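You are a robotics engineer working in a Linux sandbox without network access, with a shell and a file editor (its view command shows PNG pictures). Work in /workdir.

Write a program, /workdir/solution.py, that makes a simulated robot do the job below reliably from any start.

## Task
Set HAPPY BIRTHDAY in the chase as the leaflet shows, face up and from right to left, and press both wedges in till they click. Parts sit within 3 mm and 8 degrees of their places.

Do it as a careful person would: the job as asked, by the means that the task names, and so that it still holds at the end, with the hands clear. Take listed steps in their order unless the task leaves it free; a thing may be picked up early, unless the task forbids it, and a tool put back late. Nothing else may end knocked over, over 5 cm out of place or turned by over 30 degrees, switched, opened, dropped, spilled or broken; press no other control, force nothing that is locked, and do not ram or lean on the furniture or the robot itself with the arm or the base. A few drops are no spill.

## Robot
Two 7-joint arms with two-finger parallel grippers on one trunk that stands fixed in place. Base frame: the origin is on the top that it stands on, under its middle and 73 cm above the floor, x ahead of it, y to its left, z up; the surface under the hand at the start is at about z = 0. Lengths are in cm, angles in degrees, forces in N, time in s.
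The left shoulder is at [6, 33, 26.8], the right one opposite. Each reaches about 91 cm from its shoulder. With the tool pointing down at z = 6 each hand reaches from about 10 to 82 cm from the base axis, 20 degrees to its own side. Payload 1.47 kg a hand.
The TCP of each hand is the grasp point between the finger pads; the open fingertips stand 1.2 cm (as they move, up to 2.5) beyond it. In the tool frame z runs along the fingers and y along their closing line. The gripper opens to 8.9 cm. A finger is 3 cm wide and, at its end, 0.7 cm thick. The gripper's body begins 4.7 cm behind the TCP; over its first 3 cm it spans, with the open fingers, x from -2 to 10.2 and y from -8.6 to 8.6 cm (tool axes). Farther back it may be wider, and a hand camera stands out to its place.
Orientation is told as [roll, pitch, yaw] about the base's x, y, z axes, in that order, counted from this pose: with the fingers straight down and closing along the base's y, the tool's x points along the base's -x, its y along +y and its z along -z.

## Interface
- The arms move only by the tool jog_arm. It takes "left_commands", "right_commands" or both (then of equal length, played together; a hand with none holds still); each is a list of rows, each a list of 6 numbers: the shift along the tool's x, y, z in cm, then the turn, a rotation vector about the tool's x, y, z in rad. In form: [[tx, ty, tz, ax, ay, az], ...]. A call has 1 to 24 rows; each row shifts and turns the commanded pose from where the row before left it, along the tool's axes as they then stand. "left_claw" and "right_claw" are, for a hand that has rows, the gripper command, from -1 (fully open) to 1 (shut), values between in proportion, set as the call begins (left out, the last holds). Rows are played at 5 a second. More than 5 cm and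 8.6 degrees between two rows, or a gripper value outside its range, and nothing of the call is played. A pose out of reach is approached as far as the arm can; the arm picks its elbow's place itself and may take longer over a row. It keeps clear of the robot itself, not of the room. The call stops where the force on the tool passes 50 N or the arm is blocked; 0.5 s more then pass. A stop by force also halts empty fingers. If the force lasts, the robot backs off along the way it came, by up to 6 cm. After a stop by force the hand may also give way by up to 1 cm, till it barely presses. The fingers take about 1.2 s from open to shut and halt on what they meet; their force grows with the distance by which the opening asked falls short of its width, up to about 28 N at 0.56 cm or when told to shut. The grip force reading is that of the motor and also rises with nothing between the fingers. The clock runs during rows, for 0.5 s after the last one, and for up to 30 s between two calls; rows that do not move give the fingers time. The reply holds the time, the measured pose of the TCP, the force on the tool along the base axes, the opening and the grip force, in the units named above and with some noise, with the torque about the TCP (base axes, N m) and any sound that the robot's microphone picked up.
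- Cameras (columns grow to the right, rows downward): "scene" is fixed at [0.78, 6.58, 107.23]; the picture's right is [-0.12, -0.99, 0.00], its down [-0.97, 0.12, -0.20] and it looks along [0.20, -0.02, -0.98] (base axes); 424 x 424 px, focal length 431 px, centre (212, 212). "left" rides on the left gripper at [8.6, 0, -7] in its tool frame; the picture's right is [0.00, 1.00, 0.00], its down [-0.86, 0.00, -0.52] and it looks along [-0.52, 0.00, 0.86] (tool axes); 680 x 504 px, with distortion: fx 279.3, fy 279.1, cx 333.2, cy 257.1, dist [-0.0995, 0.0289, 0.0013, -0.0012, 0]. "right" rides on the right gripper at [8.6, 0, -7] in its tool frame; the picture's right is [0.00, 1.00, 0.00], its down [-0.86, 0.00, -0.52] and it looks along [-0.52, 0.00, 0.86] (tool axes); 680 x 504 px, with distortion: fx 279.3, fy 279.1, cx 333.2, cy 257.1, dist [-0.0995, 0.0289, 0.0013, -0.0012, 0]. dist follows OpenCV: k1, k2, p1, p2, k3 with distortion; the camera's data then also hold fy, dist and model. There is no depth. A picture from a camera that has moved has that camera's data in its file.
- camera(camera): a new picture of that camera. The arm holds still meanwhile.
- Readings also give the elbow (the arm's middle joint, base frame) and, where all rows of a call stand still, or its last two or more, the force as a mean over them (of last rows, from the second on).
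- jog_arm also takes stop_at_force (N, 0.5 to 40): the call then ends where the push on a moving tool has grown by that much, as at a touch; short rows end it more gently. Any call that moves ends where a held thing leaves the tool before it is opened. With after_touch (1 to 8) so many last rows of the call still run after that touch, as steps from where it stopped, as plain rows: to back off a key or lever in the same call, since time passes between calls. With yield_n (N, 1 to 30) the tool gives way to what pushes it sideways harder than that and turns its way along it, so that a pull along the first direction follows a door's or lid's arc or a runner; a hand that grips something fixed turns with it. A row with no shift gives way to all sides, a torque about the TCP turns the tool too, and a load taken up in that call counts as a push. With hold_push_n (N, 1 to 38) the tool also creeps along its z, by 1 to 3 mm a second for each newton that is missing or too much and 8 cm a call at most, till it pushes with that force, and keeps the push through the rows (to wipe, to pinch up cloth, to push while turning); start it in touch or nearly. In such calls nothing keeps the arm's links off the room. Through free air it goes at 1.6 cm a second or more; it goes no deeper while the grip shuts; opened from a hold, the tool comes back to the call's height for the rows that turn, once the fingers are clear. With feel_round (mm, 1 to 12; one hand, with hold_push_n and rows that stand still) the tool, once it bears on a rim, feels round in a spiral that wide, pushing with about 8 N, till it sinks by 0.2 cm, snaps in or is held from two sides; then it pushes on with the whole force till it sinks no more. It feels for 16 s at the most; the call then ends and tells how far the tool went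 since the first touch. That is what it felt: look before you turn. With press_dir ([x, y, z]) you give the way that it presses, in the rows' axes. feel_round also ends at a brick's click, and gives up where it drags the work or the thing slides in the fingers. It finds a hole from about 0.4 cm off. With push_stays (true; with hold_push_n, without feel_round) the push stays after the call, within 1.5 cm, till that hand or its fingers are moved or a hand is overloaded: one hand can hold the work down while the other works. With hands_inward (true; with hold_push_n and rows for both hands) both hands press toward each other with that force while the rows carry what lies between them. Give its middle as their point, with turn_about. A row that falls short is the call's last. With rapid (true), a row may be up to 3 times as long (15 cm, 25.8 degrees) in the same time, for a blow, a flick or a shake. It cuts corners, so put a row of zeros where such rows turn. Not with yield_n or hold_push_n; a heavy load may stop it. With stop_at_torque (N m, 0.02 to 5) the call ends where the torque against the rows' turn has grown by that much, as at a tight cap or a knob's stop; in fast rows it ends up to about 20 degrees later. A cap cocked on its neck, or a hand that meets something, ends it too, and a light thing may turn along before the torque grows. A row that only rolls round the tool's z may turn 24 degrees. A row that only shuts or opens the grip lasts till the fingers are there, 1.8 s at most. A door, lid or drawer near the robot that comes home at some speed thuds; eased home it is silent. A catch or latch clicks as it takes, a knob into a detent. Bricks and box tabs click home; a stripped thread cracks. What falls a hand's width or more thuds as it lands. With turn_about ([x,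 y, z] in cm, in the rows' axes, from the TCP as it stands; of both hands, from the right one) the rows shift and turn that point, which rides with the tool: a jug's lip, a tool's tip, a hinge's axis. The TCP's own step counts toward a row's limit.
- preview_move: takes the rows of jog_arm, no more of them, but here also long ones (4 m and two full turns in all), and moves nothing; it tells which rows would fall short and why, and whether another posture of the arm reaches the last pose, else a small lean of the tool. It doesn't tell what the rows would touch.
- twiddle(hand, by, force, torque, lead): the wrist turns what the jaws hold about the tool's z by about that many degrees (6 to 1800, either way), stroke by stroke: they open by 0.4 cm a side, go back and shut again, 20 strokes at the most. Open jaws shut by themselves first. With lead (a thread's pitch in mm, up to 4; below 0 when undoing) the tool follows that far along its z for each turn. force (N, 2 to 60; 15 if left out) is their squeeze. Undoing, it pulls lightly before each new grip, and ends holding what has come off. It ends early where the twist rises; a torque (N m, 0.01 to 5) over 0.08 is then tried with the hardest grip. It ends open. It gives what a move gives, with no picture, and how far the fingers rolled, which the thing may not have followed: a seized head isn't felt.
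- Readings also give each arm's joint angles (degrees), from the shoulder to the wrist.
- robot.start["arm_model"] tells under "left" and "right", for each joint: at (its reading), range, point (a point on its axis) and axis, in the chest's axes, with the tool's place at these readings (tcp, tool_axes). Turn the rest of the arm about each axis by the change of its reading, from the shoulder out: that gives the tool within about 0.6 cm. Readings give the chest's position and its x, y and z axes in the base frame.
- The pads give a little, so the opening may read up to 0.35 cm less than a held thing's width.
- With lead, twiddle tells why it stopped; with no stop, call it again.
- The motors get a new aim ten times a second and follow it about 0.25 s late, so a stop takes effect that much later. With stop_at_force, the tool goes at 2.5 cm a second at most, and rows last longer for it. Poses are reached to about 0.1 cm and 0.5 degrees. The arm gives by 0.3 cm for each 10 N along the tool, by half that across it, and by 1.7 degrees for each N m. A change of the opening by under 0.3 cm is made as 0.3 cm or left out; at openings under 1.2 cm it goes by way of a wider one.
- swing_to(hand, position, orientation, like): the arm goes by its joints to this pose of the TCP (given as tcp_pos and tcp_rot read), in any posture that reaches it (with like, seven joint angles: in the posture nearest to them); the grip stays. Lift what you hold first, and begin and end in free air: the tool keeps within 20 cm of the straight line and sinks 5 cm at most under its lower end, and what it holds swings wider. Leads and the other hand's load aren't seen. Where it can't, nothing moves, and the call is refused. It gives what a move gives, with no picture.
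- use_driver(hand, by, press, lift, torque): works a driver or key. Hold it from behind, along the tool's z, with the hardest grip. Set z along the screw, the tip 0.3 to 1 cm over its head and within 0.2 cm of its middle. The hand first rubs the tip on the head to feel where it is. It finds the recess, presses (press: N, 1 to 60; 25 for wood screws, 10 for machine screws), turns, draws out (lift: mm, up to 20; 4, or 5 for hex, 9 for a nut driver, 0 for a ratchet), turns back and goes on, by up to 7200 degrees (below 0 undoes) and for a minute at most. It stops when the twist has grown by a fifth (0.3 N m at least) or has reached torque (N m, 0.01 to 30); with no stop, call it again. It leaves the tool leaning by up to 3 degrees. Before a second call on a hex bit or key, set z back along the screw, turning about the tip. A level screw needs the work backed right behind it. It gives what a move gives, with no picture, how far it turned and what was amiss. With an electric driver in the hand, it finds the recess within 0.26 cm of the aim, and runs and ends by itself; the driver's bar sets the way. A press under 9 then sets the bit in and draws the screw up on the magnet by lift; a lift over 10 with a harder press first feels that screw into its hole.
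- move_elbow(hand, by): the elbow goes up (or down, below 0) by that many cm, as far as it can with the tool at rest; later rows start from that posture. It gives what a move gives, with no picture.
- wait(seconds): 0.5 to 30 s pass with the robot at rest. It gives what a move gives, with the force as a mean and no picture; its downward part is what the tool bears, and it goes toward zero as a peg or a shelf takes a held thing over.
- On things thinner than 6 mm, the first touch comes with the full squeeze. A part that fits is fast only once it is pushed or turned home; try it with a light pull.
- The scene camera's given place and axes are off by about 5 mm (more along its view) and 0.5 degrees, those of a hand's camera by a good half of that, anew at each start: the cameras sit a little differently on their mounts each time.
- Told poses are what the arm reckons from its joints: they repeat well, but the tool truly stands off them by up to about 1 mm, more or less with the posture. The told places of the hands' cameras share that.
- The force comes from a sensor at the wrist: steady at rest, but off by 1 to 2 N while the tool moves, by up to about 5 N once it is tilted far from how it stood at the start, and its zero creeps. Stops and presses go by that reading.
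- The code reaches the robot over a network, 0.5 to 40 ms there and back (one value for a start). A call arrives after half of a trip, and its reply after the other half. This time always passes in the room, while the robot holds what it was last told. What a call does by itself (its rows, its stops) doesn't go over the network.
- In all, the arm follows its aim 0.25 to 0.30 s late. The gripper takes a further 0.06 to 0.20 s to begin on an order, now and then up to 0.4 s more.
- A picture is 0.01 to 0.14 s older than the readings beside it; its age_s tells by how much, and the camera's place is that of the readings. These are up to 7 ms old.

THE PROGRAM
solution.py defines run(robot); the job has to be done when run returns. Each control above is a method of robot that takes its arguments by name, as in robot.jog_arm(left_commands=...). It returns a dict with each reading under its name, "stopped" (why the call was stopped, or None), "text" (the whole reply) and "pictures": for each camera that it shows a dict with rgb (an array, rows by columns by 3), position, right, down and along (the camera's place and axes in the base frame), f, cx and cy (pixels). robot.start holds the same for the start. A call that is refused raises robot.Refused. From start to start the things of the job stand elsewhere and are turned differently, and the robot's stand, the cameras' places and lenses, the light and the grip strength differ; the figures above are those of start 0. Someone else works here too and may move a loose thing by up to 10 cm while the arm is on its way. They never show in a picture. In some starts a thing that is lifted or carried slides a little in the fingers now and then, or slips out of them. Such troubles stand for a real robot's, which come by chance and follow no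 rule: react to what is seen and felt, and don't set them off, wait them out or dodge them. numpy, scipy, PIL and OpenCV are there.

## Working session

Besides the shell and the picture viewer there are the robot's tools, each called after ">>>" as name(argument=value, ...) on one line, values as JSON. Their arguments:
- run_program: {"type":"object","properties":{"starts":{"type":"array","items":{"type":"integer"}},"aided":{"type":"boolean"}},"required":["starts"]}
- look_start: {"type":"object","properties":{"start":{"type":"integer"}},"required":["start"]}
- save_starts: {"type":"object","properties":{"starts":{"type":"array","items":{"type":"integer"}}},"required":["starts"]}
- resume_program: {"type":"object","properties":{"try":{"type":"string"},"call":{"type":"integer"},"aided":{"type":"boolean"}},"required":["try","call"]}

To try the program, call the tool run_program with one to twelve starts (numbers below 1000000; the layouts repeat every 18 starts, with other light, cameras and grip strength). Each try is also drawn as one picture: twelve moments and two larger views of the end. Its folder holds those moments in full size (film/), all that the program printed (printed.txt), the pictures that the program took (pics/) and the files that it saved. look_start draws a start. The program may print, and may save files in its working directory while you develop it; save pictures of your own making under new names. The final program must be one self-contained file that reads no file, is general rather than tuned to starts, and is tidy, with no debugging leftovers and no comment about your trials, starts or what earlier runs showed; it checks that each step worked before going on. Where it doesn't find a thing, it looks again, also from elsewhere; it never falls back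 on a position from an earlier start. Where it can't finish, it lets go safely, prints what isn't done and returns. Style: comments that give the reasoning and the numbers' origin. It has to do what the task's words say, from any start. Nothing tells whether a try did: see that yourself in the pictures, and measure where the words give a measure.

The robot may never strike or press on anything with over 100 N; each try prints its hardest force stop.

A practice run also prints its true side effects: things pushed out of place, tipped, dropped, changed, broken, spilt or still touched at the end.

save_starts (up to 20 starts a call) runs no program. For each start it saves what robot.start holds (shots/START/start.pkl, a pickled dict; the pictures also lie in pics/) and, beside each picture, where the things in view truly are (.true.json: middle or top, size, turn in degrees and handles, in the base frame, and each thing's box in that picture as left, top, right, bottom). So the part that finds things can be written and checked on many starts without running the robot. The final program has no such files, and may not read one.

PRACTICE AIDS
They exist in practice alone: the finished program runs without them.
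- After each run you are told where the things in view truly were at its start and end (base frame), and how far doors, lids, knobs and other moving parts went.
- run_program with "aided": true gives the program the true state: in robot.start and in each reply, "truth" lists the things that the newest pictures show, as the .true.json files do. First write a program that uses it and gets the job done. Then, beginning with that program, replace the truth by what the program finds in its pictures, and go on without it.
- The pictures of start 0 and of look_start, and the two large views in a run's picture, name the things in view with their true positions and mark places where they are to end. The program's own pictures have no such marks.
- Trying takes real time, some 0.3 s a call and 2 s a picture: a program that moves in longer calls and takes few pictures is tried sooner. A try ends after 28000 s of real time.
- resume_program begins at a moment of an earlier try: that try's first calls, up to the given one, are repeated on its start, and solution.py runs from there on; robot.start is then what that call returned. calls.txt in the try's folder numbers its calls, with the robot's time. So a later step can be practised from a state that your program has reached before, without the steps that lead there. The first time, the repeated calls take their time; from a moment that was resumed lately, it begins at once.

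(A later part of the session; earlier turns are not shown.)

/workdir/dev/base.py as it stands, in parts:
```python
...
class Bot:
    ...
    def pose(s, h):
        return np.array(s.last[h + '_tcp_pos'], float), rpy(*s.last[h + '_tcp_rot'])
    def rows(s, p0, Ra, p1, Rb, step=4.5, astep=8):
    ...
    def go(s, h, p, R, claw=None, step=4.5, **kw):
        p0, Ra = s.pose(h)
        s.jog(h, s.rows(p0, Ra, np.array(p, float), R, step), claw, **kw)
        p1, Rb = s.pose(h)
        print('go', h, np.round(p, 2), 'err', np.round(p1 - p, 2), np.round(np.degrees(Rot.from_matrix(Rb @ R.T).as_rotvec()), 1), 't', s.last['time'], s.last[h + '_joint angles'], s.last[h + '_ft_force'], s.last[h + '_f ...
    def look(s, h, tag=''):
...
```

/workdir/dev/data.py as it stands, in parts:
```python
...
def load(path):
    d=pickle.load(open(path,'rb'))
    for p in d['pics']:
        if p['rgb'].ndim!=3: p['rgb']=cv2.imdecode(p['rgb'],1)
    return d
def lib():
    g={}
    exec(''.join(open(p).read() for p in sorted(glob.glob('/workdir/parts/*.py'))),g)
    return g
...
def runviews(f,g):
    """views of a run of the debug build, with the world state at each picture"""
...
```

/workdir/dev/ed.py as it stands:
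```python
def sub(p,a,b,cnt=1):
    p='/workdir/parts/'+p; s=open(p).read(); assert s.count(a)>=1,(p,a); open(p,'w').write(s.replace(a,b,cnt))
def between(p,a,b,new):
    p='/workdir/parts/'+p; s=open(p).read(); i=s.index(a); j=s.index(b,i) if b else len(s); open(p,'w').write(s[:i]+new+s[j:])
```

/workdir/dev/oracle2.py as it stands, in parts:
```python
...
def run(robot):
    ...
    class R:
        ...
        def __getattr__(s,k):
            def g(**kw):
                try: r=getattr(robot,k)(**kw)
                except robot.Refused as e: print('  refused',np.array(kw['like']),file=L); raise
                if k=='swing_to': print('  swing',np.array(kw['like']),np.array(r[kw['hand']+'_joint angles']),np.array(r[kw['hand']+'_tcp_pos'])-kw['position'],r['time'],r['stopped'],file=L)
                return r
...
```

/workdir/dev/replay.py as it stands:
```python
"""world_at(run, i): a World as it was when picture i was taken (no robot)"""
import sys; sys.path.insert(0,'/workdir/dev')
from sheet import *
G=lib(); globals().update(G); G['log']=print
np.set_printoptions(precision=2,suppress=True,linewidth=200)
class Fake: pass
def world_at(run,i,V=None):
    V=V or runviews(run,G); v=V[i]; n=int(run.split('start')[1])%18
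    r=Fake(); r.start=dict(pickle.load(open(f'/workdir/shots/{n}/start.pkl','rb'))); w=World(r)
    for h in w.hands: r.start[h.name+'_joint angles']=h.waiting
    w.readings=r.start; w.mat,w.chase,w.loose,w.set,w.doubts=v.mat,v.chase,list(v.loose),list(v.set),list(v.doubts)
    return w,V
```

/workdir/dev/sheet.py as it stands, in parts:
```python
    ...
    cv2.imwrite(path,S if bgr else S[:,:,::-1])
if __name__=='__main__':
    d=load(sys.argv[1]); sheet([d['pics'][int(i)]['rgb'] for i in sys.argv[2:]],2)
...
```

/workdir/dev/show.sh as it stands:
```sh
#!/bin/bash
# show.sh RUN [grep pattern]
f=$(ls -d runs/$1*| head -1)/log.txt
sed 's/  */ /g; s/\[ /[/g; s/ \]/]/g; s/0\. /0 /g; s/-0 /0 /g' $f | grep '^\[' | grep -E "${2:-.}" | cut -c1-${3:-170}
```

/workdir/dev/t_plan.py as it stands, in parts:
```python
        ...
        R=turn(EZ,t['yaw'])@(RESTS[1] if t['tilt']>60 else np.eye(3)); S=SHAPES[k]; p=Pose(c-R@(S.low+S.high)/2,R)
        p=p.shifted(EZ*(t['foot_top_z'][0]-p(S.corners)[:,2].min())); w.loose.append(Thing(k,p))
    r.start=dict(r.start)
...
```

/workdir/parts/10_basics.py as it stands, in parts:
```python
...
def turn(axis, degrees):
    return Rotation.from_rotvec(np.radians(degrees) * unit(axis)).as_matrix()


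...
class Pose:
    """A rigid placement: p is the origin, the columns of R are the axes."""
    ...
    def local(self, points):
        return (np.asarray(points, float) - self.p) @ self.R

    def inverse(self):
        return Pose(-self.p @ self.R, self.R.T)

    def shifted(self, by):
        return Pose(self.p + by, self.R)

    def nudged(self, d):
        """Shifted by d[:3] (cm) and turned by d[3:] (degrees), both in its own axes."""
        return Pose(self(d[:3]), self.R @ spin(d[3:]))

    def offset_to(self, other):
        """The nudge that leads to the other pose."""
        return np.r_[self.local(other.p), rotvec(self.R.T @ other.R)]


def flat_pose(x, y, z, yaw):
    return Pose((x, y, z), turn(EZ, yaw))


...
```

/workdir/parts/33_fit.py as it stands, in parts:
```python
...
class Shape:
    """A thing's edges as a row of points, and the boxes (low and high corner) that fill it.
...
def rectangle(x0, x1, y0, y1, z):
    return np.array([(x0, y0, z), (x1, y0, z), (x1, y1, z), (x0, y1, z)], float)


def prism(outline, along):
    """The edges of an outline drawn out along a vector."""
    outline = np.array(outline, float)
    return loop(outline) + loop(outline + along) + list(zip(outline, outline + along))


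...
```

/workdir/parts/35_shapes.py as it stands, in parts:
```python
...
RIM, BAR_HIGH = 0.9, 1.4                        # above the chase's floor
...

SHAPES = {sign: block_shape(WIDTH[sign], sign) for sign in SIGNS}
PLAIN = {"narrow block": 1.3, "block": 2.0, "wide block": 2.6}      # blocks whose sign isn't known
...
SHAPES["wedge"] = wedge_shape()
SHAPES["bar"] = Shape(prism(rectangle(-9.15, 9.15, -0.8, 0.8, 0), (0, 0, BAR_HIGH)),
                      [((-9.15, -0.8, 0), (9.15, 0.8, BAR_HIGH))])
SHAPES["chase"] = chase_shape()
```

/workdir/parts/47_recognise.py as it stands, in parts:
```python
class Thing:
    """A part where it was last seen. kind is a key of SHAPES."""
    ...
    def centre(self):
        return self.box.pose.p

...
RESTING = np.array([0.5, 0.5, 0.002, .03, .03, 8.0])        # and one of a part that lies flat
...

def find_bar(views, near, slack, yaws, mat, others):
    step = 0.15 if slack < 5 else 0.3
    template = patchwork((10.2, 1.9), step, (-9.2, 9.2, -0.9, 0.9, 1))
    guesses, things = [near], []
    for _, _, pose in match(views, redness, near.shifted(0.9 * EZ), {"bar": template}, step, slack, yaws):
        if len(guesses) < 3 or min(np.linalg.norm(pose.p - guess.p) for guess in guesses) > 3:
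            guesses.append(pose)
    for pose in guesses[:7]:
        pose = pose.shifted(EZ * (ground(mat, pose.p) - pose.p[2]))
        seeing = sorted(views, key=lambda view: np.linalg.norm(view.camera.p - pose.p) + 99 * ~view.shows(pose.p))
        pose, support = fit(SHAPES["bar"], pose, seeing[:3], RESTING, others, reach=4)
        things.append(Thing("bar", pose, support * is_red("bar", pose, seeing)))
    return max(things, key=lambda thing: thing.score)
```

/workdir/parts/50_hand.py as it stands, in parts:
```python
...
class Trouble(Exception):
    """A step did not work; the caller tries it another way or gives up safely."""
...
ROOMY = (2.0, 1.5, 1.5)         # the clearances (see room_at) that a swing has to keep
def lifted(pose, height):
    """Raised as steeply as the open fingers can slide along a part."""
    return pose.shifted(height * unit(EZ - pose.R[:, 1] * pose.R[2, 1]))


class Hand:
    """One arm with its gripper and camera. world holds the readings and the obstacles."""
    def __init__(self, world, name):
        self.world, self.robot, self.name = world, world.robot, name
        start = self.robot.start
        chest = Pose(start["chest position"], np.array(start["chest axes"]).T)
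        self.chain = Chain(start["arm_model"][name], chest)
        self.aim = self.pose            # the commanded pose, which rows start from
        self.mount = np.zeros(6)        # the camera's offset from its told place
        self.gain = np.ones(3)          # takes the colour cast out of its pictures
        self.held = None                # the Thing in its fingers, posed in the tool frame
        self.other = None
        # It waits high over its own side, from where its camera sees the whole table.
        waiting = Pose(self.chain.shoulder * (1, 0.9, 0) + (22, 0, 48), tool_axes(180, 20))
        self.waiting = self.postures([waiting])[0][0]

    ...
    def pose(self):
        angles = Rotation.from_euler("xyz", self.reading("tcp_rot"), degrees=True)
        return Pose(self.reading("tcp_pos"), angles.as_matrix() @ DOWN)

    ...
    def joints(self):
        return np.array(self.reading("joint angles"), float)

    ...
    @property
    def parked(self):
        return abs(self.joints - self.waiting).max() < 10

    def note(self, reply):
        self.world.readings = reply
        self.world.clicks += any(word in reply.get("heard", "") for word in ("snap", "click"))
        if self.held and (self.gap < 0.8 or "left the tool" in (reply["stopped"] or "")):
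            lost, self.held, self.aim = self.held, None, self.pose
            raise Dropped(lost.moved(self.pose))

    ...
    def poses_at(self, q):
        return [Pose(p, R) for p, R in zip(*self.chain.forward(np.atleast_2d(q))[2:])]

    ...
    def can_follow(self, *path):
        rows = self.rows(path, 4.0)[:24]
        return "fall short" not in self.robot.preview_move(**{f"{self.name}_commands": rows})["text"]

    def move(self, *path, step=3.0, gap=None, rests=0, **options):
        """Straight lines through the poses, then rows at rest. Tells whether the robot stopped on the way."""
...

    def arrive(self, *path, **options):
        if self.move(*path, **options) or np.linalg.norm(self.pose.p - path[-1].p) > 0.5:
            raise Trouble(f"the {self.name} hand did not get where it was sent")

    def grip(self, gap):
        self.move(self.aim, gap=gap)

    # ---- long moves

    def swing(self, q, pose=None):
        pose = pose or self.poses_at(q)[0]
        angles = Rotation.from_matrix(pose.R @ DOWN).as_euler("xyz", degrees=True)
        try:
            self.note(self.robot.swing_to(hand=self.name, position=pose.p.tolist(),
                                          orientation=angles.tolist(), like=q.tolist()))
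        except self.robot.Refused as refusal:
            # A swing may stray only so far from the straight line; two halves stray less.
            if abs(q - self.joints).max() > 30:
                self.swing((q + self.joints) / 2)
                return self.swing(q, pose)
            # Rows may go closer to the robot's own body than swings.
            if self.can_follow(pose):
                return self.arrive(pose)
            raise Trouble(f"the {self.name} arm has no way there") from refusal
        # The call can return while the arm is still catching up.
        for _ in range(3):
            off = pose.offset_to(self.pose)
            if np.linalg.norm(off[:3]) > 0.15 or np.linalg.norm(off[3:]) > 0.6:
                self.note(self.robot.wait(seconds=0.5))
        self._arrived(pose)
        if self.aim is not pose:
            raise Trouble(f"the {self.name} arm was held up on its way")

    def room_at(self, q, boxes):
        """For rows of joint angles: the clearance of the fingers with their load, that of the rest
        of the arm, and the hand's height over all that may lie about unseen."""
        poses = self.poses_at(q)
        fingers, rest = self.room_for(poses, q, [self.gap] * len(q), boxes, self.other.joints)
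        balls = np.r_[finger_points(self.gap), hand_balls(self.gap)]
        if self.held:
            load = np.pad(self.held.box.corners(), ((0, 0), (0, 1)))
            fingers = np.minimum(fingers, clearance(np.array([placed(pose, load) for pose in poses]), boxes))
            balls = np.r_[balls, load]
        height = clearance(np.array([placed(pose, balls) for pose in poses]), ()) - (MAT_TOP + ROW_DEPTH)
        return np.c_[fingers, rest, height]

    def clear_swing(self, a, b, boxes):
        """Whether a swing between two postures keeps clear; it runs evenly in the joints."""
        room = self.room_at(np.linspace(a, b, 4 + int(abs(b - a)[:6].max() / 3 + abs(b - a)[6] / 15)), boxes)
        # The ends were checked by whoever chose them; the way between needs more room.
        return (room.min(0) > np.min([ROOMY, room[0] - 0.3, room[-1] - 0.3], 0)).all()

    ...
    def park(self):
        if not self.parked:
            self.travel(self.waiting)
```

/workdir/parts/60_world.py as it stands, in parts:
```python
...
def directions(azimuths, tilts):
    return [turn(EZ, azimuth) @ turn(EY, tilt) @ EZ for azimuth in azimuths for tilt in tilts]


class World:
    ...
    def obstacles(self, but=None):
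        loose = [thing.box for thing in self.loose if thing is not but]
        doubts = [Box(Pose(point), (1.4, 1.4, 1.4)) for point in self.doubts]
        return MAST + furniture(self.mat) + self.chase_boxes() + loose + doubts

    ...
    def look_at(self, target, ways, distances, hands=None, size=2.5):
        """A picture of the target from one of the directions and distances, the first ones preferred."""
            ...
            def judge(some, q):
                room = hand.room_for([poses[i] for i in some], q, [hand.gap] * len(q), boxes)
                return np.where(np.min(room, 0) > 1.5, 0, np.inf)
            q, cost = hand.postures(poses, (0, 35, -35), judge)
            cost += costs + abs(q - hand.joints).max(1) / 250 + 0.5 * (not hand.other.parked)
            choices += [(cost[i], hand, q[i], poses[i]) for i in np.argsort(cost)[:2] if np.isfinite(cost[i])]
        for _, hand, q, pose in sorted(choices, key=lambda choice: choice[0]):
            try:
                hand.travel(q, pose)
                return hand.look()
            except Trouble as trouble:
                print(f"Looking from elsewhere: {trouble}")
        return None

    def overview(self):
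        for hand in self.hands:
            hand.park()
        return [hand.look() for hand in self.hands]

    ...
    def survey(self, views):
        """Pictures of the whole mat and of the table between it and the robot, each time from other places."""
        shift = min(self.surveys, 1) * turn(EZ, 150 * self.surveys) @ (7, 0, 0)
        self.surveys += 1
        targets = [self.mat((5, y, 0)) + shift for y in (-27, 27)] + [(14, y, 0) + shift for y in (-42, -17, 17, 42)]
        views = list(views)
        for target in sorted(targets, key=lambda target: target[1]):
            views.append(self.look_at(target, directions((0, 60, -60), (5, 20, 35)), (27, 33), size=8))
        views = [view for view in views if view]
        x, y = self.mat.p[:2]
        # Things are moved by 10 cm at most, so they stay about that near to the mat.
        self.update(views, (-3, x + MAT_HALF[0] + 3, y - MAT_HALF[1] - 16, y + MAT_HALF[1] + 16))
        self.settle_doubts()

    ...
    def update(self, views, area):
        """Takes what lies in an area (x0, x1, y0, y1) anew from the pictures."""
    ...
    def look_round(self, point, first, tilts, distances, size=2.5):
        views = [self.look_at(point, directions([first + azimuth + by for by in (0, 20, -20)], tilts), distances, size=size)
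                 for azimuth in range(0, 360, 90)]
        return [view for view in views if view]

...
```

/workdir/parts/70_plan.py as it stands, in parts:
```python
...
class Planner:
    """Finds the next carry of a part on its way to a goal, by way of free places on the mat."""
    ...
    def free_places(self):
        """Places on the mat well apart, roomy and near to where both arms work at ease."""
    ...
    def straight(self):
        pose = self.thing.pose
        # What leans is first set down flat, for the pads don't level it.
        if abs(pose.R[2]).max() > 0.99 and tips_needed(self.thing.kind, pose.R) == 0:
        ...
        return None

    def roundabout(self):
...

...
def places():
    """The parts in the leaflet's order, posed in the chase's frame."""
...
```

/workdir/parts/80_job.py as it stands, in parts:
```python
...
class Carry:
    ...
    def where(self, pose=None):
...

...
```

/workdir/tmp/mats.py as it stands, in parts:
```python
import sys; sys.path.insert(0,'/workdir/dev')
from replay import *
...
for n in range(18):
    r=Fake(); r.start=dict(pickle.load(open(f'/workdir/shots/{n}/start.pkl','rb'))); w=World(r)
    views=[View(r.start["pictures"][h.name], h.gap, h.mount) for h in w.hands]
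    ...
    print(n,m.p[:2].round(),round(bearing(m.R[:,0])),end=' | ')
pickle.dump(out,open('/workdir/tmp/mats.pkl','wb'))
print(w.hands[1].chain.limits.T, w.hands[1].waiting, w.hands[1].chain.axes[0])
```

```bash
cd /workdir; cp -r parts tmp/parts_021; cat > tmp/e1.py <<'E'
import sys; sys.path.insert(0,'/workdir/dev')
from ed import *
between('50_hand.py','    # ---- long moves','    def room_at','''    # ---- long moves

    def swing(self, q, pose=None):
        """Evenly in the joints to the posture q. With its pose given, it also comes to rest there."""
        path = np.array([at.p for at in self.poses_at(np.linspace(self.joints, q, 9))])
        goal = pose or self.poses_at(q)[0]
        angles = Rotation.from_matrix(goal.R @ DOWN).as_euler("xyz", degrees=True)
        # Where a swing would stray 20 cm from the straight line or sink by 5, the robot seeks a
        # way of its own, unaware of the room. So such swings are halved well before that.
        direct = (np.linalg.norm(path - np.linspace(path[0], path[-1], 9), axis=1).max() < 12
                  and path[:, 2].min() > path[[0, -1], 2].min() - 3)
        if direct:
            try:
                self.note(self.robot.swing_to(hand=self.name, position=goal.p.tolist(),
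                                              orientation=angles.tolist(), like=q.tolist()))
            except self.robot.Refused:
                direct = False
        if not direct:
            if abs(q - self.joints).max() > 30:
                self.swing((q + self.joints) / 2)
                return self.swing(q, pose)
            # Rows may go closer to the robot's own body than swings.
            if self.can_follow(goal):
                return self.arrive(goal)
            raise Trouble(f"the {self.name} arm has no way there")
        if self.world.readings["stopped"]:
            self.aim = self.pose
            raise Trouble(f"the {self.name} arm was held up on its way")
        self.aim = goal
        # The call can return while the arm is still catching up.
        for _ in range(3 * bool(pose)):
            off = pose.offset_to(self.pose)
            if np.linalg.norm(off[:3]) > 0.15 or np.linalg.norm(off[3:]) > 0.6:
                self.note(self.robot.wait(seconds=0.5))

''')
between('50_hand.py','    def clear_swing','    def park','''    def course(self, a, b):
        """The postures between two, or None. A load goes on a straight line, which keeps it low
        and over the table; an empty hand goes evenly in the joints."""
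        q = np.linspace(a, b, 4 + int(abs(b - a)[:6].max() / 3 + abs(b - a)[6] / 15))
        if not self.held:
            return q
        poses = self.poses_at(q)
        line = np.linspace(poses[0].p, poses[-1].p, len(q))
        q, margin = self.chain.inverse([Pose(p, pose.R) for p, pose in zip(line, poses)], seed=q)
        return q if margin.min() > -1 and abs(np.diff(q, axis=0)).max() < 20 else None

    def is_clear(self, a, b, boxes):
        q = self.course(a, b)
        if q is None:
            return False
        room = self.room_at(q, boxes)
        # The ends were checked by whoever chose them; the way between needs more room.
        return (room.min(0) > np.min([ROOMY, room[0] - 0.3, room[-1] - 0.3], 0)).all()

    def stations(self, q, boxes):
        """Roomy postures that a way to q may pass: beside both ends, and all over the mat."""
        ends, mat = np.array([self.joints, q]), self.world.mat
        shifts = [(0, 0, 3), (0, 0, 9), (7, 0, 2), (13, 0, 6), (-6, 0, 3), (3, 8, 3), (3, -8, 3)]
        beside = [pose.shifted(shift) for pose in self.poses_at(ends) for shift in shifts]
        beside, margin = self.chain.inverse(beside, seed=np.repeat(ends, len(shifts), 0))
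        grid = itertools.product((-13, -1), range(-30, 31, 15), (11,) if self.held else (11, 28))
        over, reached = self.chain.inverse([Pose(mat(point), DOWN) for point in grid])
        # With the fingers straight down, the last joint may stand as it does at either end.
        found = [beside[margin > 2]] + [np.c_[over[:, :6], np.full(len(over), end[6])][reached > -90] for end in ends]
        if not self.held:
            # The second joint lifts the hand. The way that the arm came also leads back.
            found += [ends - 14 * np.eye(7)[1], [self.waiting, *self.trail[-6:]]]
        found = np.concatenate(found)
        found = found[((found > self.chain.limits[:, 0] + 2) & (found < self.chain.limits[:, 1] - 2)).all(1)]
        return found[(self.room_at(found, boxes) > ROOMY).all(1)]

    def way_to(self, q):
        """The postures to pass on the shortest clear way, or None. Legs are checked only as needed."""
        boxes = self.world.obstacles()
        if self.is_clear(self.joints, q, boxes):
            return [q]
        nodes = np.r_[[self.joints, q], self.stations(q, boxes)]
        # Each leg counts as 30 degrees more, so that there are few of them.
        length = (abs(nodes[:, None] - nodes) * (1, 1, 1, 1, 1, 1, 0.3)).max(2) + 30
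        clear = functools.cache(lambda a, b: self.is_clear(nodes[a], nodes[b], boxes))
        for _ in range(200):
            before, way = dijkstra(length, indices=0, return_predecessors=True)[1], [1]
            if before[1] < 0:
                break
            while way[0]:
                way.insert(0, before[way[0]])
            blocked = next((leg for leg in zip(way, way[1:]) if not clear(*leg)), None)
            if blocked is None:
                return list(nodes[way[1:]])
            length[blocked] = 0
        return None

    def short_swings(self, way):
        """A load's way in steps of about 9 cm, in which it never gets fast."""
        steps = []
        for a, b in zip([self.joints, *way], way):
            q = self.course(a, b)
            start, end = self.poses_at(np.array([a, b]))
            n = int(max(np.linalg.norm(end.p - start.p) / 9, abs(b - a)[:6].max() / 30, abs(b - a)[6] / 90)) + 1
            steps += list(q[np.linspace(0, len(q) - 1, n + 1).round().astype(int)[1:]])
        return steps

    def travel(self, q, pose=None):
        """Through free air to the posture q; the other arm gets out of the way first."""
        if pose is not None:
            self.other.park()
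        # After a step that was broken off, the fingers may still be down among the parts.
        if self.room_at(self.joints[None], self.world.obstacles())[0, [0, 2]].min() < 0.5:
            self.move(lifted(self.pose, 3.0), step=1.0)
        for _ in range(3):
            way = self.way_to(q)
            if way is None:
                break
            self.trail += [self.joints, *way[:-1]]
            for via in (self.short_swings(way) if self.held else way)[:-1]:
                self.swing(via)
                if abs(self.joints - via).max() > 30:       # the robot chose a posture of its own
                    break
            else:
                return self.swing(q, pose or self.poses_at(q)[0])
        raise Trouble(f"the {self.name} arm finds no clear way")

''')
sub('50_hand.py',"        self.other = None\n","        self.other = None\n        self.trail = []                 # the postures that it has passed\n")
sub('60_world.py','''                return np.where(np.min(room, 0) > 1.5, 0, np.inf)
''','''                # No picture is worth reaching behind the shoulder or folding the arm right up.
                easy = (abs(q[:, [0, 2, 4]]).max(1) < 95) & (q[:, 3] < 170)
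                return np.where(easy & (np.min(room, 0) > 1.5), 0, np.inf)
''')
sub('60_world.py','''            except Trouble as trouble:
                print(f"Looking from elsewhere: {trouble}")
''','''            except Trouble as trouble:
                log("no look:", trouble, q)
                continue
''')
E
python3 tmp/e1.py; cat > dev/t_way.py <<'E'
"""kinematic dry run of looks and carries"""
import sys,time,json,collections; sys.path.insert(0,'/workdir/dev')
from data import *
G=lib(); globals().update(G); G['log']=lambda *a: print('   ',*a)
np.set_printoptions(precision=0,suppress=True,linewidth=200)
def sname(t): return t['name'].split()[1].upper() if 'letter' in t['name'] else {'spacing':'bar','locking':'wedge'}.get(t['name'].split()[0],t['name'].split()[0])
class Kin:
    class Refused(Exception): pass
    def __init__(s,n):
        s.start=dict(pickle.load(open(f'/workdir/shots/{n}/start.pkl','rb'))); s.r=dict(s.start,stopped=None); s.n=0; s.far=[]
    def put(s,name,q):
        h=s.H[name]; p=h.poses_at(q)[0]; s.r=dict(s.r)
        s.r.update({name+'_joint angles':np.array(q),name+'_tcp_pos':p.p,name+'_tcp_rot':Rotation.from_matrix(p.R@DOWN).as_euler('xyz',degrees=True)})
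        if h.held: s.far.append(p.p)
        return s.r
    def swing_to(s,hand,position,orientation,like): s.n+=1; return s.put(hand,np.array(like))
    def jog_arm(s,**kw):
        name='left' if 'left_commands' in kw else 'right'; h=s.H[name]; p=h.pose
        for r in kw[name+'_commands']: p=p.nudged(np.r_[r[:3],np.degrees(r[3:])])
        if name+'_claw' in kw: s.r=dict(s.r); s.r[name+'_finger_gap']=4.45*(1-kw[name+'_claw'])
        return s.put(name,h.chain.inverse([p],seed=[h.joints])[0][0])
    def wait(s,seconds): return s.r
    def preview_move(s,**kw): return dict(text='')
    def camera(s,camera): return dict(pictures={camera:s.start['pictures'][camera]})
def make(n):
    r=Kin(n); w=World(r); r.H={h.name:h for h in w.hands}; w.mat=Pose(*pickle.load(open('/workdir/tmp/mats.pkl','rb'))[n]); T={}
    for f in glob.glob(f'/workdir/shots/{n}/pics/*.true.json'):
        d=json.load(open(f)); d=d if isinstance(d,list) else d.get('things',d)
        for t in d: T[(t['name'],tuple(t['centre']))]=t
    for t in T.values():
        k=sname(t); c=np.array(t['centre'])
        if k=='type': w.chase=flat_pose(c[0],c[1],2,t['yaw']); continue
        R=turn(EZ,t['yaw'])@(RESTS[1] if t['tilt']>60 else np.eye(3)); S=SHAPES[k]; p=Pose(c-R@(S.low+S.high)/2,R)
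        p=p.shifted(EZ*(t['foot_top_z'][0]-p(S.corners)[:,2].min())); w.loose.append(Thing(k,p))
    return r,w
if __name__=='__main__':
  for n in map(int,sys.argv[1:]):
    r,w=make(n); t00=time.time(); out=[]; w.overview()
    for h in w.hands: h.grip(0)
    for k in range(3):
        shift=min(k,1)*turn(EZ,150*k)@(7,0,0)
        for target in sorted([w.mat((5,y,0))+shift for y in (-27,27)]+[(14,y,0)+shift for y in (-42,-17,17,42)],key=lambda t:t[1]):
            if not w.look_at(target,directions((0,60,-60),(5,20,35)),(27,33),size=8): out.append('nosurvey%s'%target[:2])
    for t in w.loose:
        if t.centre[0]<20:
            v=w.look_round(t.centre,0,(55,42,28),(17,22))
            if len(v)<4: out.append('%s%s:%dviews'%(t.kind,t.centre[:2],len(v)))
    n0=r.n
    for slot in places():
        c=[t for t in w.loose if t.kind==slot.kind]
        if not c:
            if slot.kind!='wedge': w.set.append(slot); continue
            pl=Planner(w,Thing('wedge',Pose())); c=[Thing('wedge',Pose(list(pl.free_places())[-1]*(1,1,0)+1.6*EZ,turn(EZ,n*50+len(w.set)*100)@RESTS[1]))]; w.loose+=c
        t=c[0]; at=t.centre
        for k in range(8):
            m=(lambda p:p.straight() or p.roundabout())(Planner(w,t,w.chase@slot.pose))
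            if not m: out.append('%s NOPLAN%s'%(t.kind,at[:2])); break
            h=m.hand; tool=m.start@m.grasp.tool
            try:
                h.travel(m.q_start,lifted(tool,HOVER)); h.grip(m.grasp.width); w.loose.remove(t); h.held=Thing(t.kind,m.grasp.tool.inverse())
                tool=m.goal@m.grasp.tool; h.travel(m.q_goal,lifted(tool,HOVER))
            except Trouble as e:
                out.append('%s%s %s held=%s'%(t.kind,at[:2],e,bool(h.held))); w.barred.append((h,tool)); w.loose+=[t]*bool(h.held); h.held=None; continue
            h.held=None; w.loose.append(t); t.pose=m.goal
            if m.final: break
        w.loose.remove(t); w.set.append(slot)
    w.overview(); far=w.mat.local(np.array(r.far))
    print(n,'%.0fs'%(time.time()-t00),'swings',n0,r.n-n0,'load x<%.0f |y|<%.0f z<%.0f'%(far[:,0].max(),abs(far[:,1]).max(),far[:,2].max()),'; '.join(out),flush=True)
E
(timeout 560 python3 dev/t_way.py 0 1 2 3 4 5 6 7 8 > tmp/o1 2>&1 & timeout 560 python3 dev/t_way.py 9 10 11 12 13 14 15 16 17 > tmp/o2 2>&1; wait); cut -c1-400 tmp/o1 tmp/o2
```

```text
    no look: the left arm finds no clear way [ 80. -34.   0. 167.  -5.  72.  -8.]
    no look: the left arm finds no clear way [ 72. -22.   0. 164.   6.  62.   8.]
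    no look: the left arm finds no clear way [  68.   21.    0.  122.   34.   55. -137.]
    no look: the left arm finds no clear way [  72.   13.    0.  127.   14.   43. -119.]
0 108s swings 31 89 load x<8 |y|<29 z<14 nosurvey[ 41. -29.]; nosurvey[41. 25.]; nosurvey[ 35. -26.]; nosurvey[35. 28.]; nosurvey[ 44. -35.]; nosurvey[44. 19.]; Y[10. 19.]:2views; bar[48. 12.] the left arm finds no clear way held=False; bar[48. 12.] the left arm finds no clear way held=False; bar[48. 12.] the left arm finds no clear way held=False; bar[48. 12.] the left arm finds no clear way held
1 30s swings 49 97 load x<8 |y|<28 z<18 nosurvey[ 40. -38.]; nosurvey[40. 16.]; nosurvey[ 34. -35.]; nosurvey[34. 19.]; nosurvey[ 44. -45.]; nosurvey[44.  9.]
2 46s swings 33 121 load x<8 |y|<38 z<13 nosurvey[ 40. -39.]; nosurvey[40. 15.]; nosurvey[ 34. -36.]; nosurvey[34. 18.]; nosurvey[ 44. -45.]; nosurvey[44.  9.]
3 19s swings 23 105 load x<8 |y|<30 z<14 nosurvey[ 40. -24.]; nosurvey[40. 30.]; nosurvey[ 34. -20.]; nosurvey[34. 34.]; nosurvey[ 44. -30.]; nosurvey[44. 24.]; A[13.  0.]:3views
4 30s swings 37 115 load x<9 |y|<28 z<18 nosurvey[ 40. -30.]; nosurvey[40. 24.]; nosurvey[ 34. -26.]; nosurvey[34. 28.]; nosurvey[ 44. -36.]; nosurvey[44. 18.]; Y[11. 24.]:3views
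    no look: the right arm finds no clear way [ 91. -21.  35. 167.  -3.  57. 153.]
5 49s swings 42 113 load x<9 |y|<29 z<12 nosurvey[ 41. -39.]; nosurvey[41. 15.]; nosurvey[ 35. -36.]; nosurvey[35. 18.]; nosurvey[ 44. -45.]; nosurvey[44.  9.]; T[ 18. -36.]:3views
    no look: the right arm finds no clear way [ 94. -19.  35. 167. -18.  48. 140.]
    no look: the left arm finds no clear way [ 75. -25.   0. 158.  -3.  56. -13.]
6 66s swings 54 128 load x<10 |y|<30 z<18 nosurvey[ 35. -44.]; nosurvey[35. 10.]; nosurvey[ 29. -40.]; nosurvey[29. 14.]; nosurvey[ 38. -50.]; nosurvey[ 18. -48.]; nosurvey[ 18. -23.]; nosurvey[38.  4.]; nosurvey[18. 11.]; T[  3. -20.]:3views
7 44s swings 43 113 load x<9 |y|<27 z<20 nosurvey[ 40. -39.]; nosurvey[40. 15.]; nosurvey[ 34. -36.]; nosurvey[34. 18.]; nosurvey[ 44. -45.]; nosurvey[44.  9.]; R[ 18. -28.]:3views
8 47s swings 44 112 load x<8 |y|<30 z<14 nosurvey[ 40. -39.]; nosurvey[40. 15.]; nosurvey[ 34. -36.]; nosurvey[34. 18.]; nosurvey[ 44. -45.]; nosurvey[44.  9.]; R[ 16. -27.]:3views
    no look: the left arm finds no clear way [ 75. -15.   0. 159.  -7.  61. -10.]
    no look: the left arm finds no clear way [ 77. -26.   0. 161.   8.  69.  13.]
9 29s swings 47 97 load x<9 |y|<25 z<13 nosurvey[ 40. -39.]; nosurvey[40. 15.]; nosurvey[ 34. -36.]; nosurvey[34. 18.]; nosurvey[ 44. -45.]; nosurvey[44.  9.]
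10 13s swings 18 97 load x<10 |y|<32 z<13 nosurvey[ 40. -40.]; nosurvey[40. 14.]; nosurvey[ 34. -36.]; nosurvey[34. 18.]; nosurvey[ 44. -46.]; nosurvey[44.  8.]
11 25s swings 27 105 load x<10 |y|<28 z<14 nosurvey[ 40. -29.]; nosurvey[40. 25.]; nosurvey[ 34. -26.]; nosurvey[34. 28.]; nosurvey[ 44. -35.]; nosurvey[44. 19.]; A[10.  3.]:3views
12 16s swings 52 95 load x<9 |y|<30 z<12 nosurvey[ 40. -39.]; nosurvey[40. 15.]; nosurvey[ 34. -36.]; nosurvey[34. 18.]; nosurvey[ 44. -45.]; nosurvey[44.  9.]
13 53s swings 45 145 load x<12 |y|<31 z<14 nosurvey[ 40. -49.]; nosurvey[40.  5.]; nosurvey[ 34. -46.]; nosurvey[34.  8.]; nosurvey[ 44. -55.]; nosurvey[44. -1.]
14 22s swings 42 100 load x<8 |y|<31 z<13 nosurvey[ 40. -39.]; nosurvey[40. 15.]; nosurvey[ 34. -36.]; nosurvey[34. 18.]; nosurvey[ 44. -45.]; nosurvey[44.  9.]; R[ 19. -33.]:3views
    no look: the right arm finds no clear way [ 91.  -2.  35. 163. -43.  62. 162.]
15 17s swings 26 99 load x<7 |y|<27 z<20 nosurvey[ 40. -24.]; nosurvey[40. 30.]; nosurvey[ 34. -20.]; nosurvey[34. 34.]; nosurvey[ 44. -30.]; nosurvey[44. 24.]
    no look: the right arm finds no clear way [ 95. -12.  35. 160.  -5.  58. 161.]
16 44s swings 42 102 load x<9 |y|<28 z<12 nosurvey[ 36. -24.]; nosurvey[36. 30.]; nosurvey[ 29. -20.]; nosurvey[29. 34.]; nosurvey[ 39. -30.]; nosurvey[ 18. -23.]; nosurvey[18. 11.]; nosurvey[39. 24.]; nosurvey[18. 36.]; star[17. 26.]:3views; T[  8. -20.]:2views; T[  8. -20.] the right arm finds no clear way held=False; T[  8. -20.] the right arm finds no clear way held=False
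    no look: the left arm finds no clear way [ 93. -33.  35. 163.   6.  68. -34.]
    no look: the right arm finds no clear way [ 93.  -1.  35. 162. -42.  63. 162.]
    no look: the right arm finds no clear way [ 91. -21.  35. 169. -18.  47. 137.]
17 47s swings 38 107 load x<8 |y|<29 z<12 nosurvey[ 40. -19.]; nosurvey[40. 35.]; nosurvey[ 34. -16.]; nosurvey[34. 38.]; nosurvey[ 44. -25.]; nosurvey[44. 29.]; A[ 6. 17.]:3views; Y[18. 33.]:3views; R[ 14. -15.]:3views
```

```bash
cd /workdir; python3 - <<'E'
import sys; sys.path.insert(0,'/workdir/dev')
from ed import *
sub('60_world.py',"targets = [self.mat((5, y, 0)) + shift for y in (-27, 27)] + [(14, y, 0) + shift for y in (-42, -17, 17, 42)]",
"targets = [self.mat((5, y, 2)) + shift for y in (-27, 27)] + [(14, y, 2) + shift for y in (-42, -17, 17, 42)]")
sub('../dev/t_way.py',"[w.mat((5,y,0))+shift for y in (-27,27)]+[(14,y,0)+shift","[w.mat((5,y,2))+shift for y in (-27,27)]+[(14,y,2)+shift")
E
cat > tmp/d1.py <<'E'
import sys; sys.path.insert(0,'/workdir/dev')
from t_way import *
np.set_printoptions(precision=1)
r,w=make(0); w.overview()
for h in w.hands: h.grip(0)
orig=Hand.way_to
def wt(self,q):
    way=orig(self,q)
    if way is None:
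        b=w.obstacles(); print(self.name,'from',self.joints,self.pose.p,self.room_at(self.joints[None],b),'to',q,self.poses_at(q)[0].p,self.room_at(q[None],b)); S=self.stations(q,b)
        print('  stations',len(S),'from ok',sum(self.is_clear(self.joints,s,b) for s in S),'to ok',sum(self.is_clear(s,q,b) for s in S), 'trail',len(self.trail))
    return way
Hand.way_to=wt
for t in w.loose:
    if t.centre[0]<20: w.look_round(t.centre,0,(55,42,28),(17,22))
w.overview()
E
python3 tmp/d1.py
```

```text
left from [ 95.  -25.2  35.  163.4   1.6  65.2 152.9] [-1.  17.2  8.7] [[5.8 3.1 2.3]] to [ 79.5 -34.3   0.  166.8  -4.6  72.2  -8.1] [10.4 18.6 11. ] [[6.  1.7 4.6]]
  stations 50 from ok 6 to ok 25 trail 11
    no look: the left arm finds no clear way [ 79.5 -34.3   0.  166.8  -4.6  72.2  -8.1]
left from [ 95.  -25.2  35.  163.4   1.6  65.2 152.9] [-1.  17.2  8.7] [[5.8 3.1 2.3]] to [ 72.  -21.7   0.  163.9   5.7  62.4   8.3] [ 9.8 15.4  8.1] [[3.8 4.2 1.7]]
  stations 51 from ok 6 to ok 33 trail 11
    no look: the left arm finds no clear way [ 72.  -21.7   0.  163.9   5.7  62.4   8.3]
left from [ 95.  -25.2  35.  163.4   1.6  65.2 152.9] [-1.  17.2  8.7] [[5.8 3.1 2.3]] to [ 13.9 -55.9   0.  121.8  -4.7  94.6  12.7] [28.  29.7 48. ] [[32.2 20.7 41.7]]
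  stations 53 from ok 6 to ok 45 trail 11
    no look: the left arm finds no clear way [  67.8   20.5    0.   122.1   34.4   55.  -136.7]
left from [ 95.  -25.2  35.  163.4   1.6  65.2 152.9] [-1.  17.2  8.7] [[5.8 3.1 2.3]] to [ 13.9 -55.9   0.  121.8  -4.7  94.6  12.7] [28.  29.7 48. ] [[32.2 20.7 41.7]]
  stations 53 from ok 6 to ok 45 trail 11
    no look: the left arm finds no clear way [  71.8   13.1    0.   127.4   13.9   43.5 -118.6]
left from [ 95.  -25.2  35.  163.4   1.6  65.2 152.9] [-1.  17.2  8.7] [[5.8 3.1 2.3]] to [ 13.9 -55.9   0.  121.8  -4.7  94.6  12.7] [28.  29.7 48. ] [[32.2 20.7 41.7]]
  stations 53 from ok 6 to ok 45 trail 11Traceback (most recent call last):
  File "/workdir/tmp/d1.py", line 16, in <module>
    w.overview()
    ~~~~~~~~~~^^
  File "<string>", line 1374, in overview
  File "<string>", line 1292, in park
  File "<string>", line 1288, in travel
Trouble: the left arm finds no clear way
```

```bash
cd /workdir; python3 - <<'E'
import sys; sys.path.insert(0,'/workdir/dev')
from ed import *
sub('60_world.py','''                # No picture is worth reaching behind the shoulder or folding the arm right up.
                easy = (abs(q[:, [0, 2, 4]]).max(1) < 95) & (q[:, 3] < 170)
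                return np.where(easy & (np.min(room, 0) > 1.5), 0, np.inf)
''','''                # No picture is worth reaching in beside the mast or folding the arm right up.
                easy = (abs(q[:, [0, 4]]).max(1) < 85) & (q[:, 3] < 170) & [poses[i].p[0] > 9 for i in some]
                return np.where(easy & (np.min(room, 0) > 2), 0, np.inf)
''')
sub('50_hand.py',"*self.trail[-6:]]]","*self.trail[-20:]]]")
E
(timeout 570 python3 dev/t_way.py 0 1 2 3 4 5 6 7 8 > tmp/o1 2>&1 & timeout 570 python3 dev/t_way.py 9 10 11 12 13 14 15 16 17 > tmp/o2 2>&1; wait); cut -c1-300 tmp/o1 tmp/o2
```

```text
0 15s swings 37 94 load x<7 |y|<29 z<14 Y[10. 19.]:2views
1 33s swings 50 98 load x<8 |y|<28 z<18 star[10.  6.]:3views
2 50s swings 34 114 load x<8 |y|<38 z<13 R[ 15. -26.]:3views
3 21s swings 29 105 load x<8 |y|<30 z<14 A[13.  0.]:3views
4 32s swings 41 116 load x<9 |y|<28 z<18 A[19. -2.]:3views; Y[11. 24.]:2views
5 49s swings 42 113 load x<9 |y|<29 z<12 T[ 18. -36.]:3views
6 61s swings 55 128 load x<10 |y|<30 z<18 star[ 8. 12.]:3views; T[  3. -20.]:2views
7 45s swings 48 113 load x<9 |y|<27 z<20 R[ 18. -28.]:3views
8 48s swings 46 113 load x<7 |y|<30 z<14 star[19. 26.]:3views; R[ 16. -27.]:3views
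9 26s swings 44 98 load x<9 |y|<25 z<13 
10 14s swings 24 97 load x<10 |y|<32 z<13 
11 27s swings 36 105 load x<10 |y|<28 z<14 A[10.  3.]:3views; R[ 13. -13.]:3views
12 19s swings 55 97 load x<9 |y|<30 z<12 
13 57s swings 51 144 load x<12 |y|<31 z<14 R[ 13. -41.]:3views
14 26s swings 50 100 load x<8 |y|<31 z<13 R[ 19. -33.]:3views
15 17s swings 30 98 load x<7 |y|<27 z<20 
16 45s swings 51 100 load x<9 |y|<28 z<12 star[17. 26.]:3views; T[  8. -20.]:2views; T[  8. -20.] the right arm finds no clear way held=False; T[  8. -20.] the right arm finds no clear way held=False
17 41s swings 38 108 load x<8 |y|<29 z<12 A[ 6. 17.]:2views; Y[18. 33.]:3views; R[ 14. -15.]:3views
```

```bash
cd /workdir; cat > tmp/e2.py <<'E'
import sys; sys.path.insert(0,'/workdir/dev')
from ed import *
sub('35_shapes.py','''SHAPES["bar"] = Shape(prism(rectangle(-9.15, 9.15, -0.8, 0.8, 0), (0, 0, BAR_HIGH)),
                      [((-9.15, -0.8, 0), (9.15, 0.8, BAR_HIGH))])
''','''SHAPES["bar"] = bar_shape()
''')
sub('35_shapes.py','''SHAPES = {sign''','''def bar_shape(x=9.15, y=0.8):
    """Only its ends tell where it lies lengthwise, so their short edges count threefold."""
    edges = prism(rectangle(-x, x, -y, y, 0), (0, 0, BAR_HIGH))
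    return Shape(edges + 2 * [(a, b) for a, b in edges if a[0] == b[0]], [((-x, -y, 0), (x, y, BAR_HIGH))])


SHAPES = {sign''')
sub('47_recognise.py','''def find_bar(''','''def fit_bar(pose, views, play, others, tilts=(0,)):
    """An edge is found only from a few pixels off, so the fit sets out from places all along the bar."""
    starts = [pose.nudged(np.array([x, 0, 0, 0, tilt, 0])) for x in np.arange(-0.6, 0.61, 0.15) for tilt in tilts]
    return max((fit(SHAPES["bar"], start, views, play, others, 4, pose.R) for start in starts), key=lambda one: one[1])


def find_bar(''')
E
python3 tmp/e2.py; grep -n "def runviews" -A16 dev/sheet.py; cat > tmp/d2.py <<'E'
import sys; sys.path.insert(0,'/workdir/dev')
from replay import *
import time
for s in (0,2,6,13):
    V=runviews(f'021_start{s}',G)
    for i,v in enumerate(V):
        if v.held and v.held.kind=='bar':
            g=v.tool@v.held.pose; t=time.time()
            p,sup=fit_bar(g,[v],(0.2,0.05,0.2,0.1,2,0.3),(),(0,-3,3)); print(s,i,round(sup,2),g.offset_to(p),'%.1fs'%(time.time()-t))
            u=V[i-1]; b=[t for t in u.loose if t.kind=='bar']
            if b:
                p,sup=fit_bar(b[0].pose,[u],RESTING,()); print('   pick',round(sup,2),p.p,b[0].pose.offset_to(p))
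    del V
E
python3 tmp/d2.py; for s in 0 2 6 13; do dev/show.sh 021_start$s "pick bar|felt|held|feel" | head -4; done
```

```text
0 23 0.77 [ 0.07 -0.05 -0.1   0.01 -0.04  0.02] 0.2s
   pick 0.74 [48.06 11.74  0.9 ] [ 0.06 -0.13 -0.   -0.    0.01  0.31]
2 72 0.79 [-0.05  0.01 -0.05 -0.   -0.72  0.09] 0.1s
   pick 0.85 [ 44.36 -10.21   0.9 ] [ 0.12 -0.13 -0.   -0.   -0.   -0.31]
6 24 0.82 [ 0.12  0.01 -0.11  0.01  0.01 -0.18] 0.2s
   pick 0.66 [41.98  1.93  0.9 ] [-0.   -0.03  0.    0.   -0.01  0.07]
13 22 0.78 [ 0.02 -0.04 -0.37  0.01 -1.9  -0.27] 0.2s
   pick 0.8 [ 43.8  -22.44   0.9 ] [-0.03 -0.06 -0.   -0.   -0.    0.06]
[56 p23 89s] pick bar left True 0.77 [0.06 -0.13 0 0 0 0.3] [48.06 11.74 1.6] True 0.3
[63 p24 99s] held 0.7 0.7 [-0.06 -0.05 -0.06 0.01 -0.18 0.02]
[65 p24 102s] feel [0 0 0.] True [0.04 0.06 0.82] F [-0.29 -0.48 0.3]
[66 p24 102s] ! jog_arm stopped in row 1 (left hand): it sank and bears again, or is held from two sides; the commanded pose is now the measured one {}
[176 p72 384s] pick bar left True 0.84 [0.12 -0.13 0 0 0 -0.31] [44.36 -10.21 1.6] True 2.1
[183 p73 392s] held 0.77 0.77 [-0.04 0.01 -0.03 0 -0.5 0.06]
[185 p73 396s] feel [0 0 0.] False [0.05 0.01 0.01] F [0.01 -0.7 1.3]
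[207 p77 430s] held 0.64 0.64 [-0.03 0.01 -0.03 0.01 0.52 0.]
[64 p24 105s] pick bar left True 0.69 [0.15 -0.03 0 0 0 0.08] [42.02 2.07 1.6] True 0.6
[71 p25 116s] held 0.71 0.71 [-0.07 0.02 -0.07 0 -0.25 -0.15]
[73 p25 120s] feel [0 0 0.] True [0.06 0.01 0.79] F [0.7 0.3 0.5]
[74 p25 120s] ! jog_arm stopped in row 1 (left hand): it sank and bears again, or is held from two sides; the commanded pose is now the measured one {}
[53 p22 89s] pick bar left True 0.81 [-0.03 -0.06 0 0 0 0.06] [43.8 -22.44 1.6] True 0.3
[60 p23 100s] held 0.71 0.71 [0.01 -0.06 0 0.01 0.41 -0.08]
[62 p23 104s] feel [0 0 0.] False [0.06 -0.02 0.03] F [-0.1 -0.4 1.7]
[76 p26 127s] held 0.29 0.7 [0.09 0 0.08 0 1.26 -0.]
```

```bash
cd /workdir; dev/show.sh 021_start2 . 520 | head -4; dev/show.sh 021_start2 "pick|looking|TROUBLE|DROP|make room|put" 150 | tail -n +2 | awk 'NR>2' | grep -v -E "True 0\.[0-9]+ .* True [0-9.]+$" | head -24; python3 - <<'E'
import sys; sys.path.insert(0,'/workdir/dev')
from t_way import *
r,w=make(2); print([(t.kind,t.centre[:2].round().tolist()) for t in w.loose], w.chase.p)
E
```

```text
[86 p38 173s] ! refused swing_to it found no way there; nothing moved
[88 p38 174s] ! refused swing_to it found no way there; nothing moved
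[103 p44 200s] [('bar', 0.46), ('wedge', 0.55), ('wedge', 0.65), ('P', 0.71), ('D', 0.7), ('A', 0.72), ('A', 0.75), ('Y', 0.8), ('T', 0.71), ('star', 0.72), ('star', 0.89), ('star', 0.88), ('wedge', 0.47), ('H', 0.81), ('H', 0.8), ('I', 0.86), ('B', 0.85), ('R', 0.83), ('narrow block', 0.37), ('Y', 0.72), ('block', 0.57)] []
[111 p47 218s] looking for bar ['wedge', 'wedge', 'P', 'D', 'A', 'A', 'Y', 'T', 'star', 'star', 'star', 'wedge', 'H', 'H', 'I', 'B', 'R', 'narrow block', 'Y', 'block'] []
[170 p71 331s] TROUBLE the right arm finds no clear way
[170 p71 331s] TROUBLE the right arm finds no clear way
[170 p71 331s] TROUBLE the right arm finds no clear way
[170 p71 331s] TROUBLE the right arm finds no clear way
[170 p71 331s] TROUBLE the right arm finds no clear way
[170 p71 331s] TROUBLE the right arm finds no clear way
[170 p71 331s] TROUBLE the right arm finds no clear way
[170 p71 331s] TROUBLE the right arm finds no clear way
[170 p71 331s] TROUBLE the right arm finds no clear way
[171 p71 365s] TROUBLE the right arm finds no clear way
[171 p71 365s] TROUBLE the right arm finds no clear way
[274 p87 536s] looking for P ['wedge', 'wedge', 'D', 'Y', 'T', 'star', 'R', 'Y', 'block', 'A', 'H', 'I', 'B'] []
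[277 p88 571s] pick block right True 0.64 [0 0.02 0.11 -0.88 0 -0.] [35.91 26.63 1.] False 3.8
[286 p89 587s] put [0.07 0.02 -0.06 -0.14 -0.14 0.09]
[288 p89 590s] looking for P ['wedge', 'wedge', 'D', 'Y', 'T', 'star', 'R', 'Y', 'A', 'H', 'I', 'B', 'block'] []
[299 p94 614s] pick P right True 0.71 [0 -0.08 0.01 -1.8 0 0.] [32.57 6.07 1.9] False 1.9
[308 p95 629s] put [0.01 -0.08 0.07 -0.17 -0.34 -0.04]
[381 p106 752s] pick B right True 0.88 [-0.02 0.08 0 0 0 0.39] [46.36 24.2 1.98] False 1.5
[389 p107 764s] put [0.08 -0.01 -0.04 0.25 -0.16 -0.02]
[436 p114 845s] pick R left True 0.87 [-0.15 -0.09 0 0 0 -0.04] [15.34 -25.66 1.07] False 2.1
[445 p115 857s] put [-0.03 -0.1 0.02 0.2 0.16 -0.09]
[456 p116 871s] TROUBLE the R slipped out of the fingers
[456 p116 871s] DROPPED [32.73 5.88 7.15] [-18.08 3.17 5.15]
[502 p124 945s] pick H right True 0.67 [0.24 -0.05 0 0 0 1.58] [40.62 -47.03 1.98] False 1.5
[('bar', [44.0, -10.0]), ('star', [47.0, -25.0]), ('H', [40.0, 11.0]), ('A', [28.0, 3.0]), ('P', [36.0, 27.0]), ('P', [48.0, -41.0]), ('Y', [24.0, 26.0]), ('star', [16.0, 21.0]), ('B', [46.0, 24.0]), ('I', [40.0, -33.0]), ('R', [15.0, -26.0]), ('T', [21.0, -36.0]), ('H', [40.0, -47.0]), ('D', [30.0, -44.0]), ('A', [33.0, -37.0])] [ 30. -12.   2.]
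```

```bash
cd /workdir; cat > tmp/d3.py <<'E'
import sys; sys.path.insert(0,'/workdir/dev')
from replay import *
np.set_printoptions(precision=1)
V=runviews('021_start2',G)
print([(t.kind,t.centre.round(1).tolist()) for t in V[44].loose if t.kind in('star','wedge','bar') or t.kind in PLAIN])
for i in range(8,44): print(i,len(V[i].loose),[p[:2].round().tolist() for p in V[i].doubts] if i==8 or len(V[i].doubts)!=len(V[i-1].doubts) else '',end='; ')
E
python3 tmp/d3.py; python3 dev/pv.py 021_start2 0 1 >/dev/null; cat dev/pv.py
```

```text
[('bar', [40.4, -50.0, 0.7]), ('wedge', [37.0, -1.7, 1.6]), ('wedge', [48.9, 9.1, 1.6]), ('star', [15.8, 21.1, 1.1]), ('star', [45.0, -21.9, 2.0]), ('star', [42.9, -18.5, 2.0]), ('wedge', [41.6, -3.7, 2.6]), ('narrow block', [-0.9, -31.3, 1.3]), ('block', [35.9, 26.5, 1.0])]
8 0 []; 9 0 ; 10 0 ; 11 0 ; 12 0 ; 13 0 ; 14 10 [[47.0, -26.0], [47.0, -14.0], [43.0, -6.0], [40.0, 12.0], [41.0, -47.0], [41.0, -33.0], [47.0, 24.0], [15.0, -26.0], [24.0, 27.0], [-3.0, -32.0], [34.0, 27.0]]; 15 11 [[47.0, -14.0], [43.0, -6.0], [40.0, 12.0], [41.0, -47.0], [41.0, -33.0], [47.0, 24.0], [15.0, -26.0], [24.0, 27.0], [-3.0, -32.0], [34.0, 27.0]]; 16 12 [[43.0, -6.0], [40.0, 12.0], [41.0, -47.0], [41.0, -33.0], [47.0, 24.0], [15.0, -26.0], [24.0, 27.0], [-3.0, -32.0], [34.0, 27.0], [44.0, -11.0], [48.0, -18.0], [47.0, -15.0]]; 17 13 ; 18 14 [[41.0, -47.0], [41.0, -33.0], [47.0, 24.0], [15.0, -26.0], [24.0, 27.0], [-3.0, -32.0], [34.0, 27.0], [44.0, -11.0], [48.0, -18.0], [47.0, -15.0], [44.0, -10.0]]; 19 15 [[41.0, -33.0], [47.0, 24.0], [15.0, -26.0], [24.0, 27.0], [-3.0, -32.0], [34.0, 27.0], [44.0, -11.0], [48.0, -18.0], [47.0, -15.0], [44.0, -10.0]]; 20 16 [[47.0, 24.0], [15.0, -26.0], [24.0, 27.0], [-3.0, -32.0], [34.0, 27.0], [44.0, -11.0], [48.0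, -18.0], [47.0, -15.0], [44.0, -10.0]]; 21 17 [[15.0, -26.0], [24.0, 27.0], [-3.0, -32.0], [34.0, 27.0], [44.0, -11.0], [48.0, -18.0], [47.0, -15.0], [44.0, -10.0]]; 22 18 [[24.0, 27.0], [-3.0, -32.0], [34.0, 27.0], [44.0, -11.0], [48.0, -18.0], [47.0, -15.0], [44.0, -10.0]]; 23 18 ; 24 18 [[-3.0, -32.0], [44.0, -11.0], [48.0, -18.0], [47.0, -15.0], [44.0, -10.0], [24.0, 27.0], [34.0, 27.0], [38.0, 27.0]]; 25 19 [[44.0, -11.0], [48.0, -18.0], [47.0, -15.0], [44.0, -10.0], [24.0, 27.0], [34.0, 27.0], [38.0, 27.0]]; 26 19 ; 27 19 ; 28 19 ; 29 19 [[48.0, -18.0], [47.0, -15.0], [24.0, 27.0], [34.0, 27.0], [38.0, 27.0]]; 30 19 ; 31 19 ; 32 19 ; 33 19 [[47.0, -15.0], [24.0, 27.0], [34.0, 27.0], [38.0, 27.0]]; 34 19 ; 35 19 ; 36 19 ; 37 19 [[24.0, 27.0], [34.0, 27.0], [38.0, 27.0]]; 38 19 ; 39 19 ; 40 19 ; 41 20 [[34.0, 27.0], [38.0, 27.0]]; 42 20 ; 43 20 ; """pv.py RUN i j ... : crops about the fingertips with overlays of what was believed"""
import sys; sys.path.insert(0,'/workdir/dev')
from sheet import *
G=lib(); globals().update(G)
V=runviews(sys.argv[1],G); ims=[]
for a in sys.argv[2:]:
    v=V[int(a.rstrip('fn'))]
    th=[] if 'n' in a else ([Thing('chase',v.chase)] if v.chase else [])+([v.held.moved(v.tool)] if v.held else [])+[t.moved(v.chase) for t in v.set]+v.loose
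    c=v.camera((0,0,10)) if 'f' in a else v.tool((0,0,6))
    ims.append(crop(v,th,c,half=250 if 'f' in a else 125,zoom=1 if 'f' in a else 2,text=a))
sheet(ims,3 if len(ims)>4 else 2)
```

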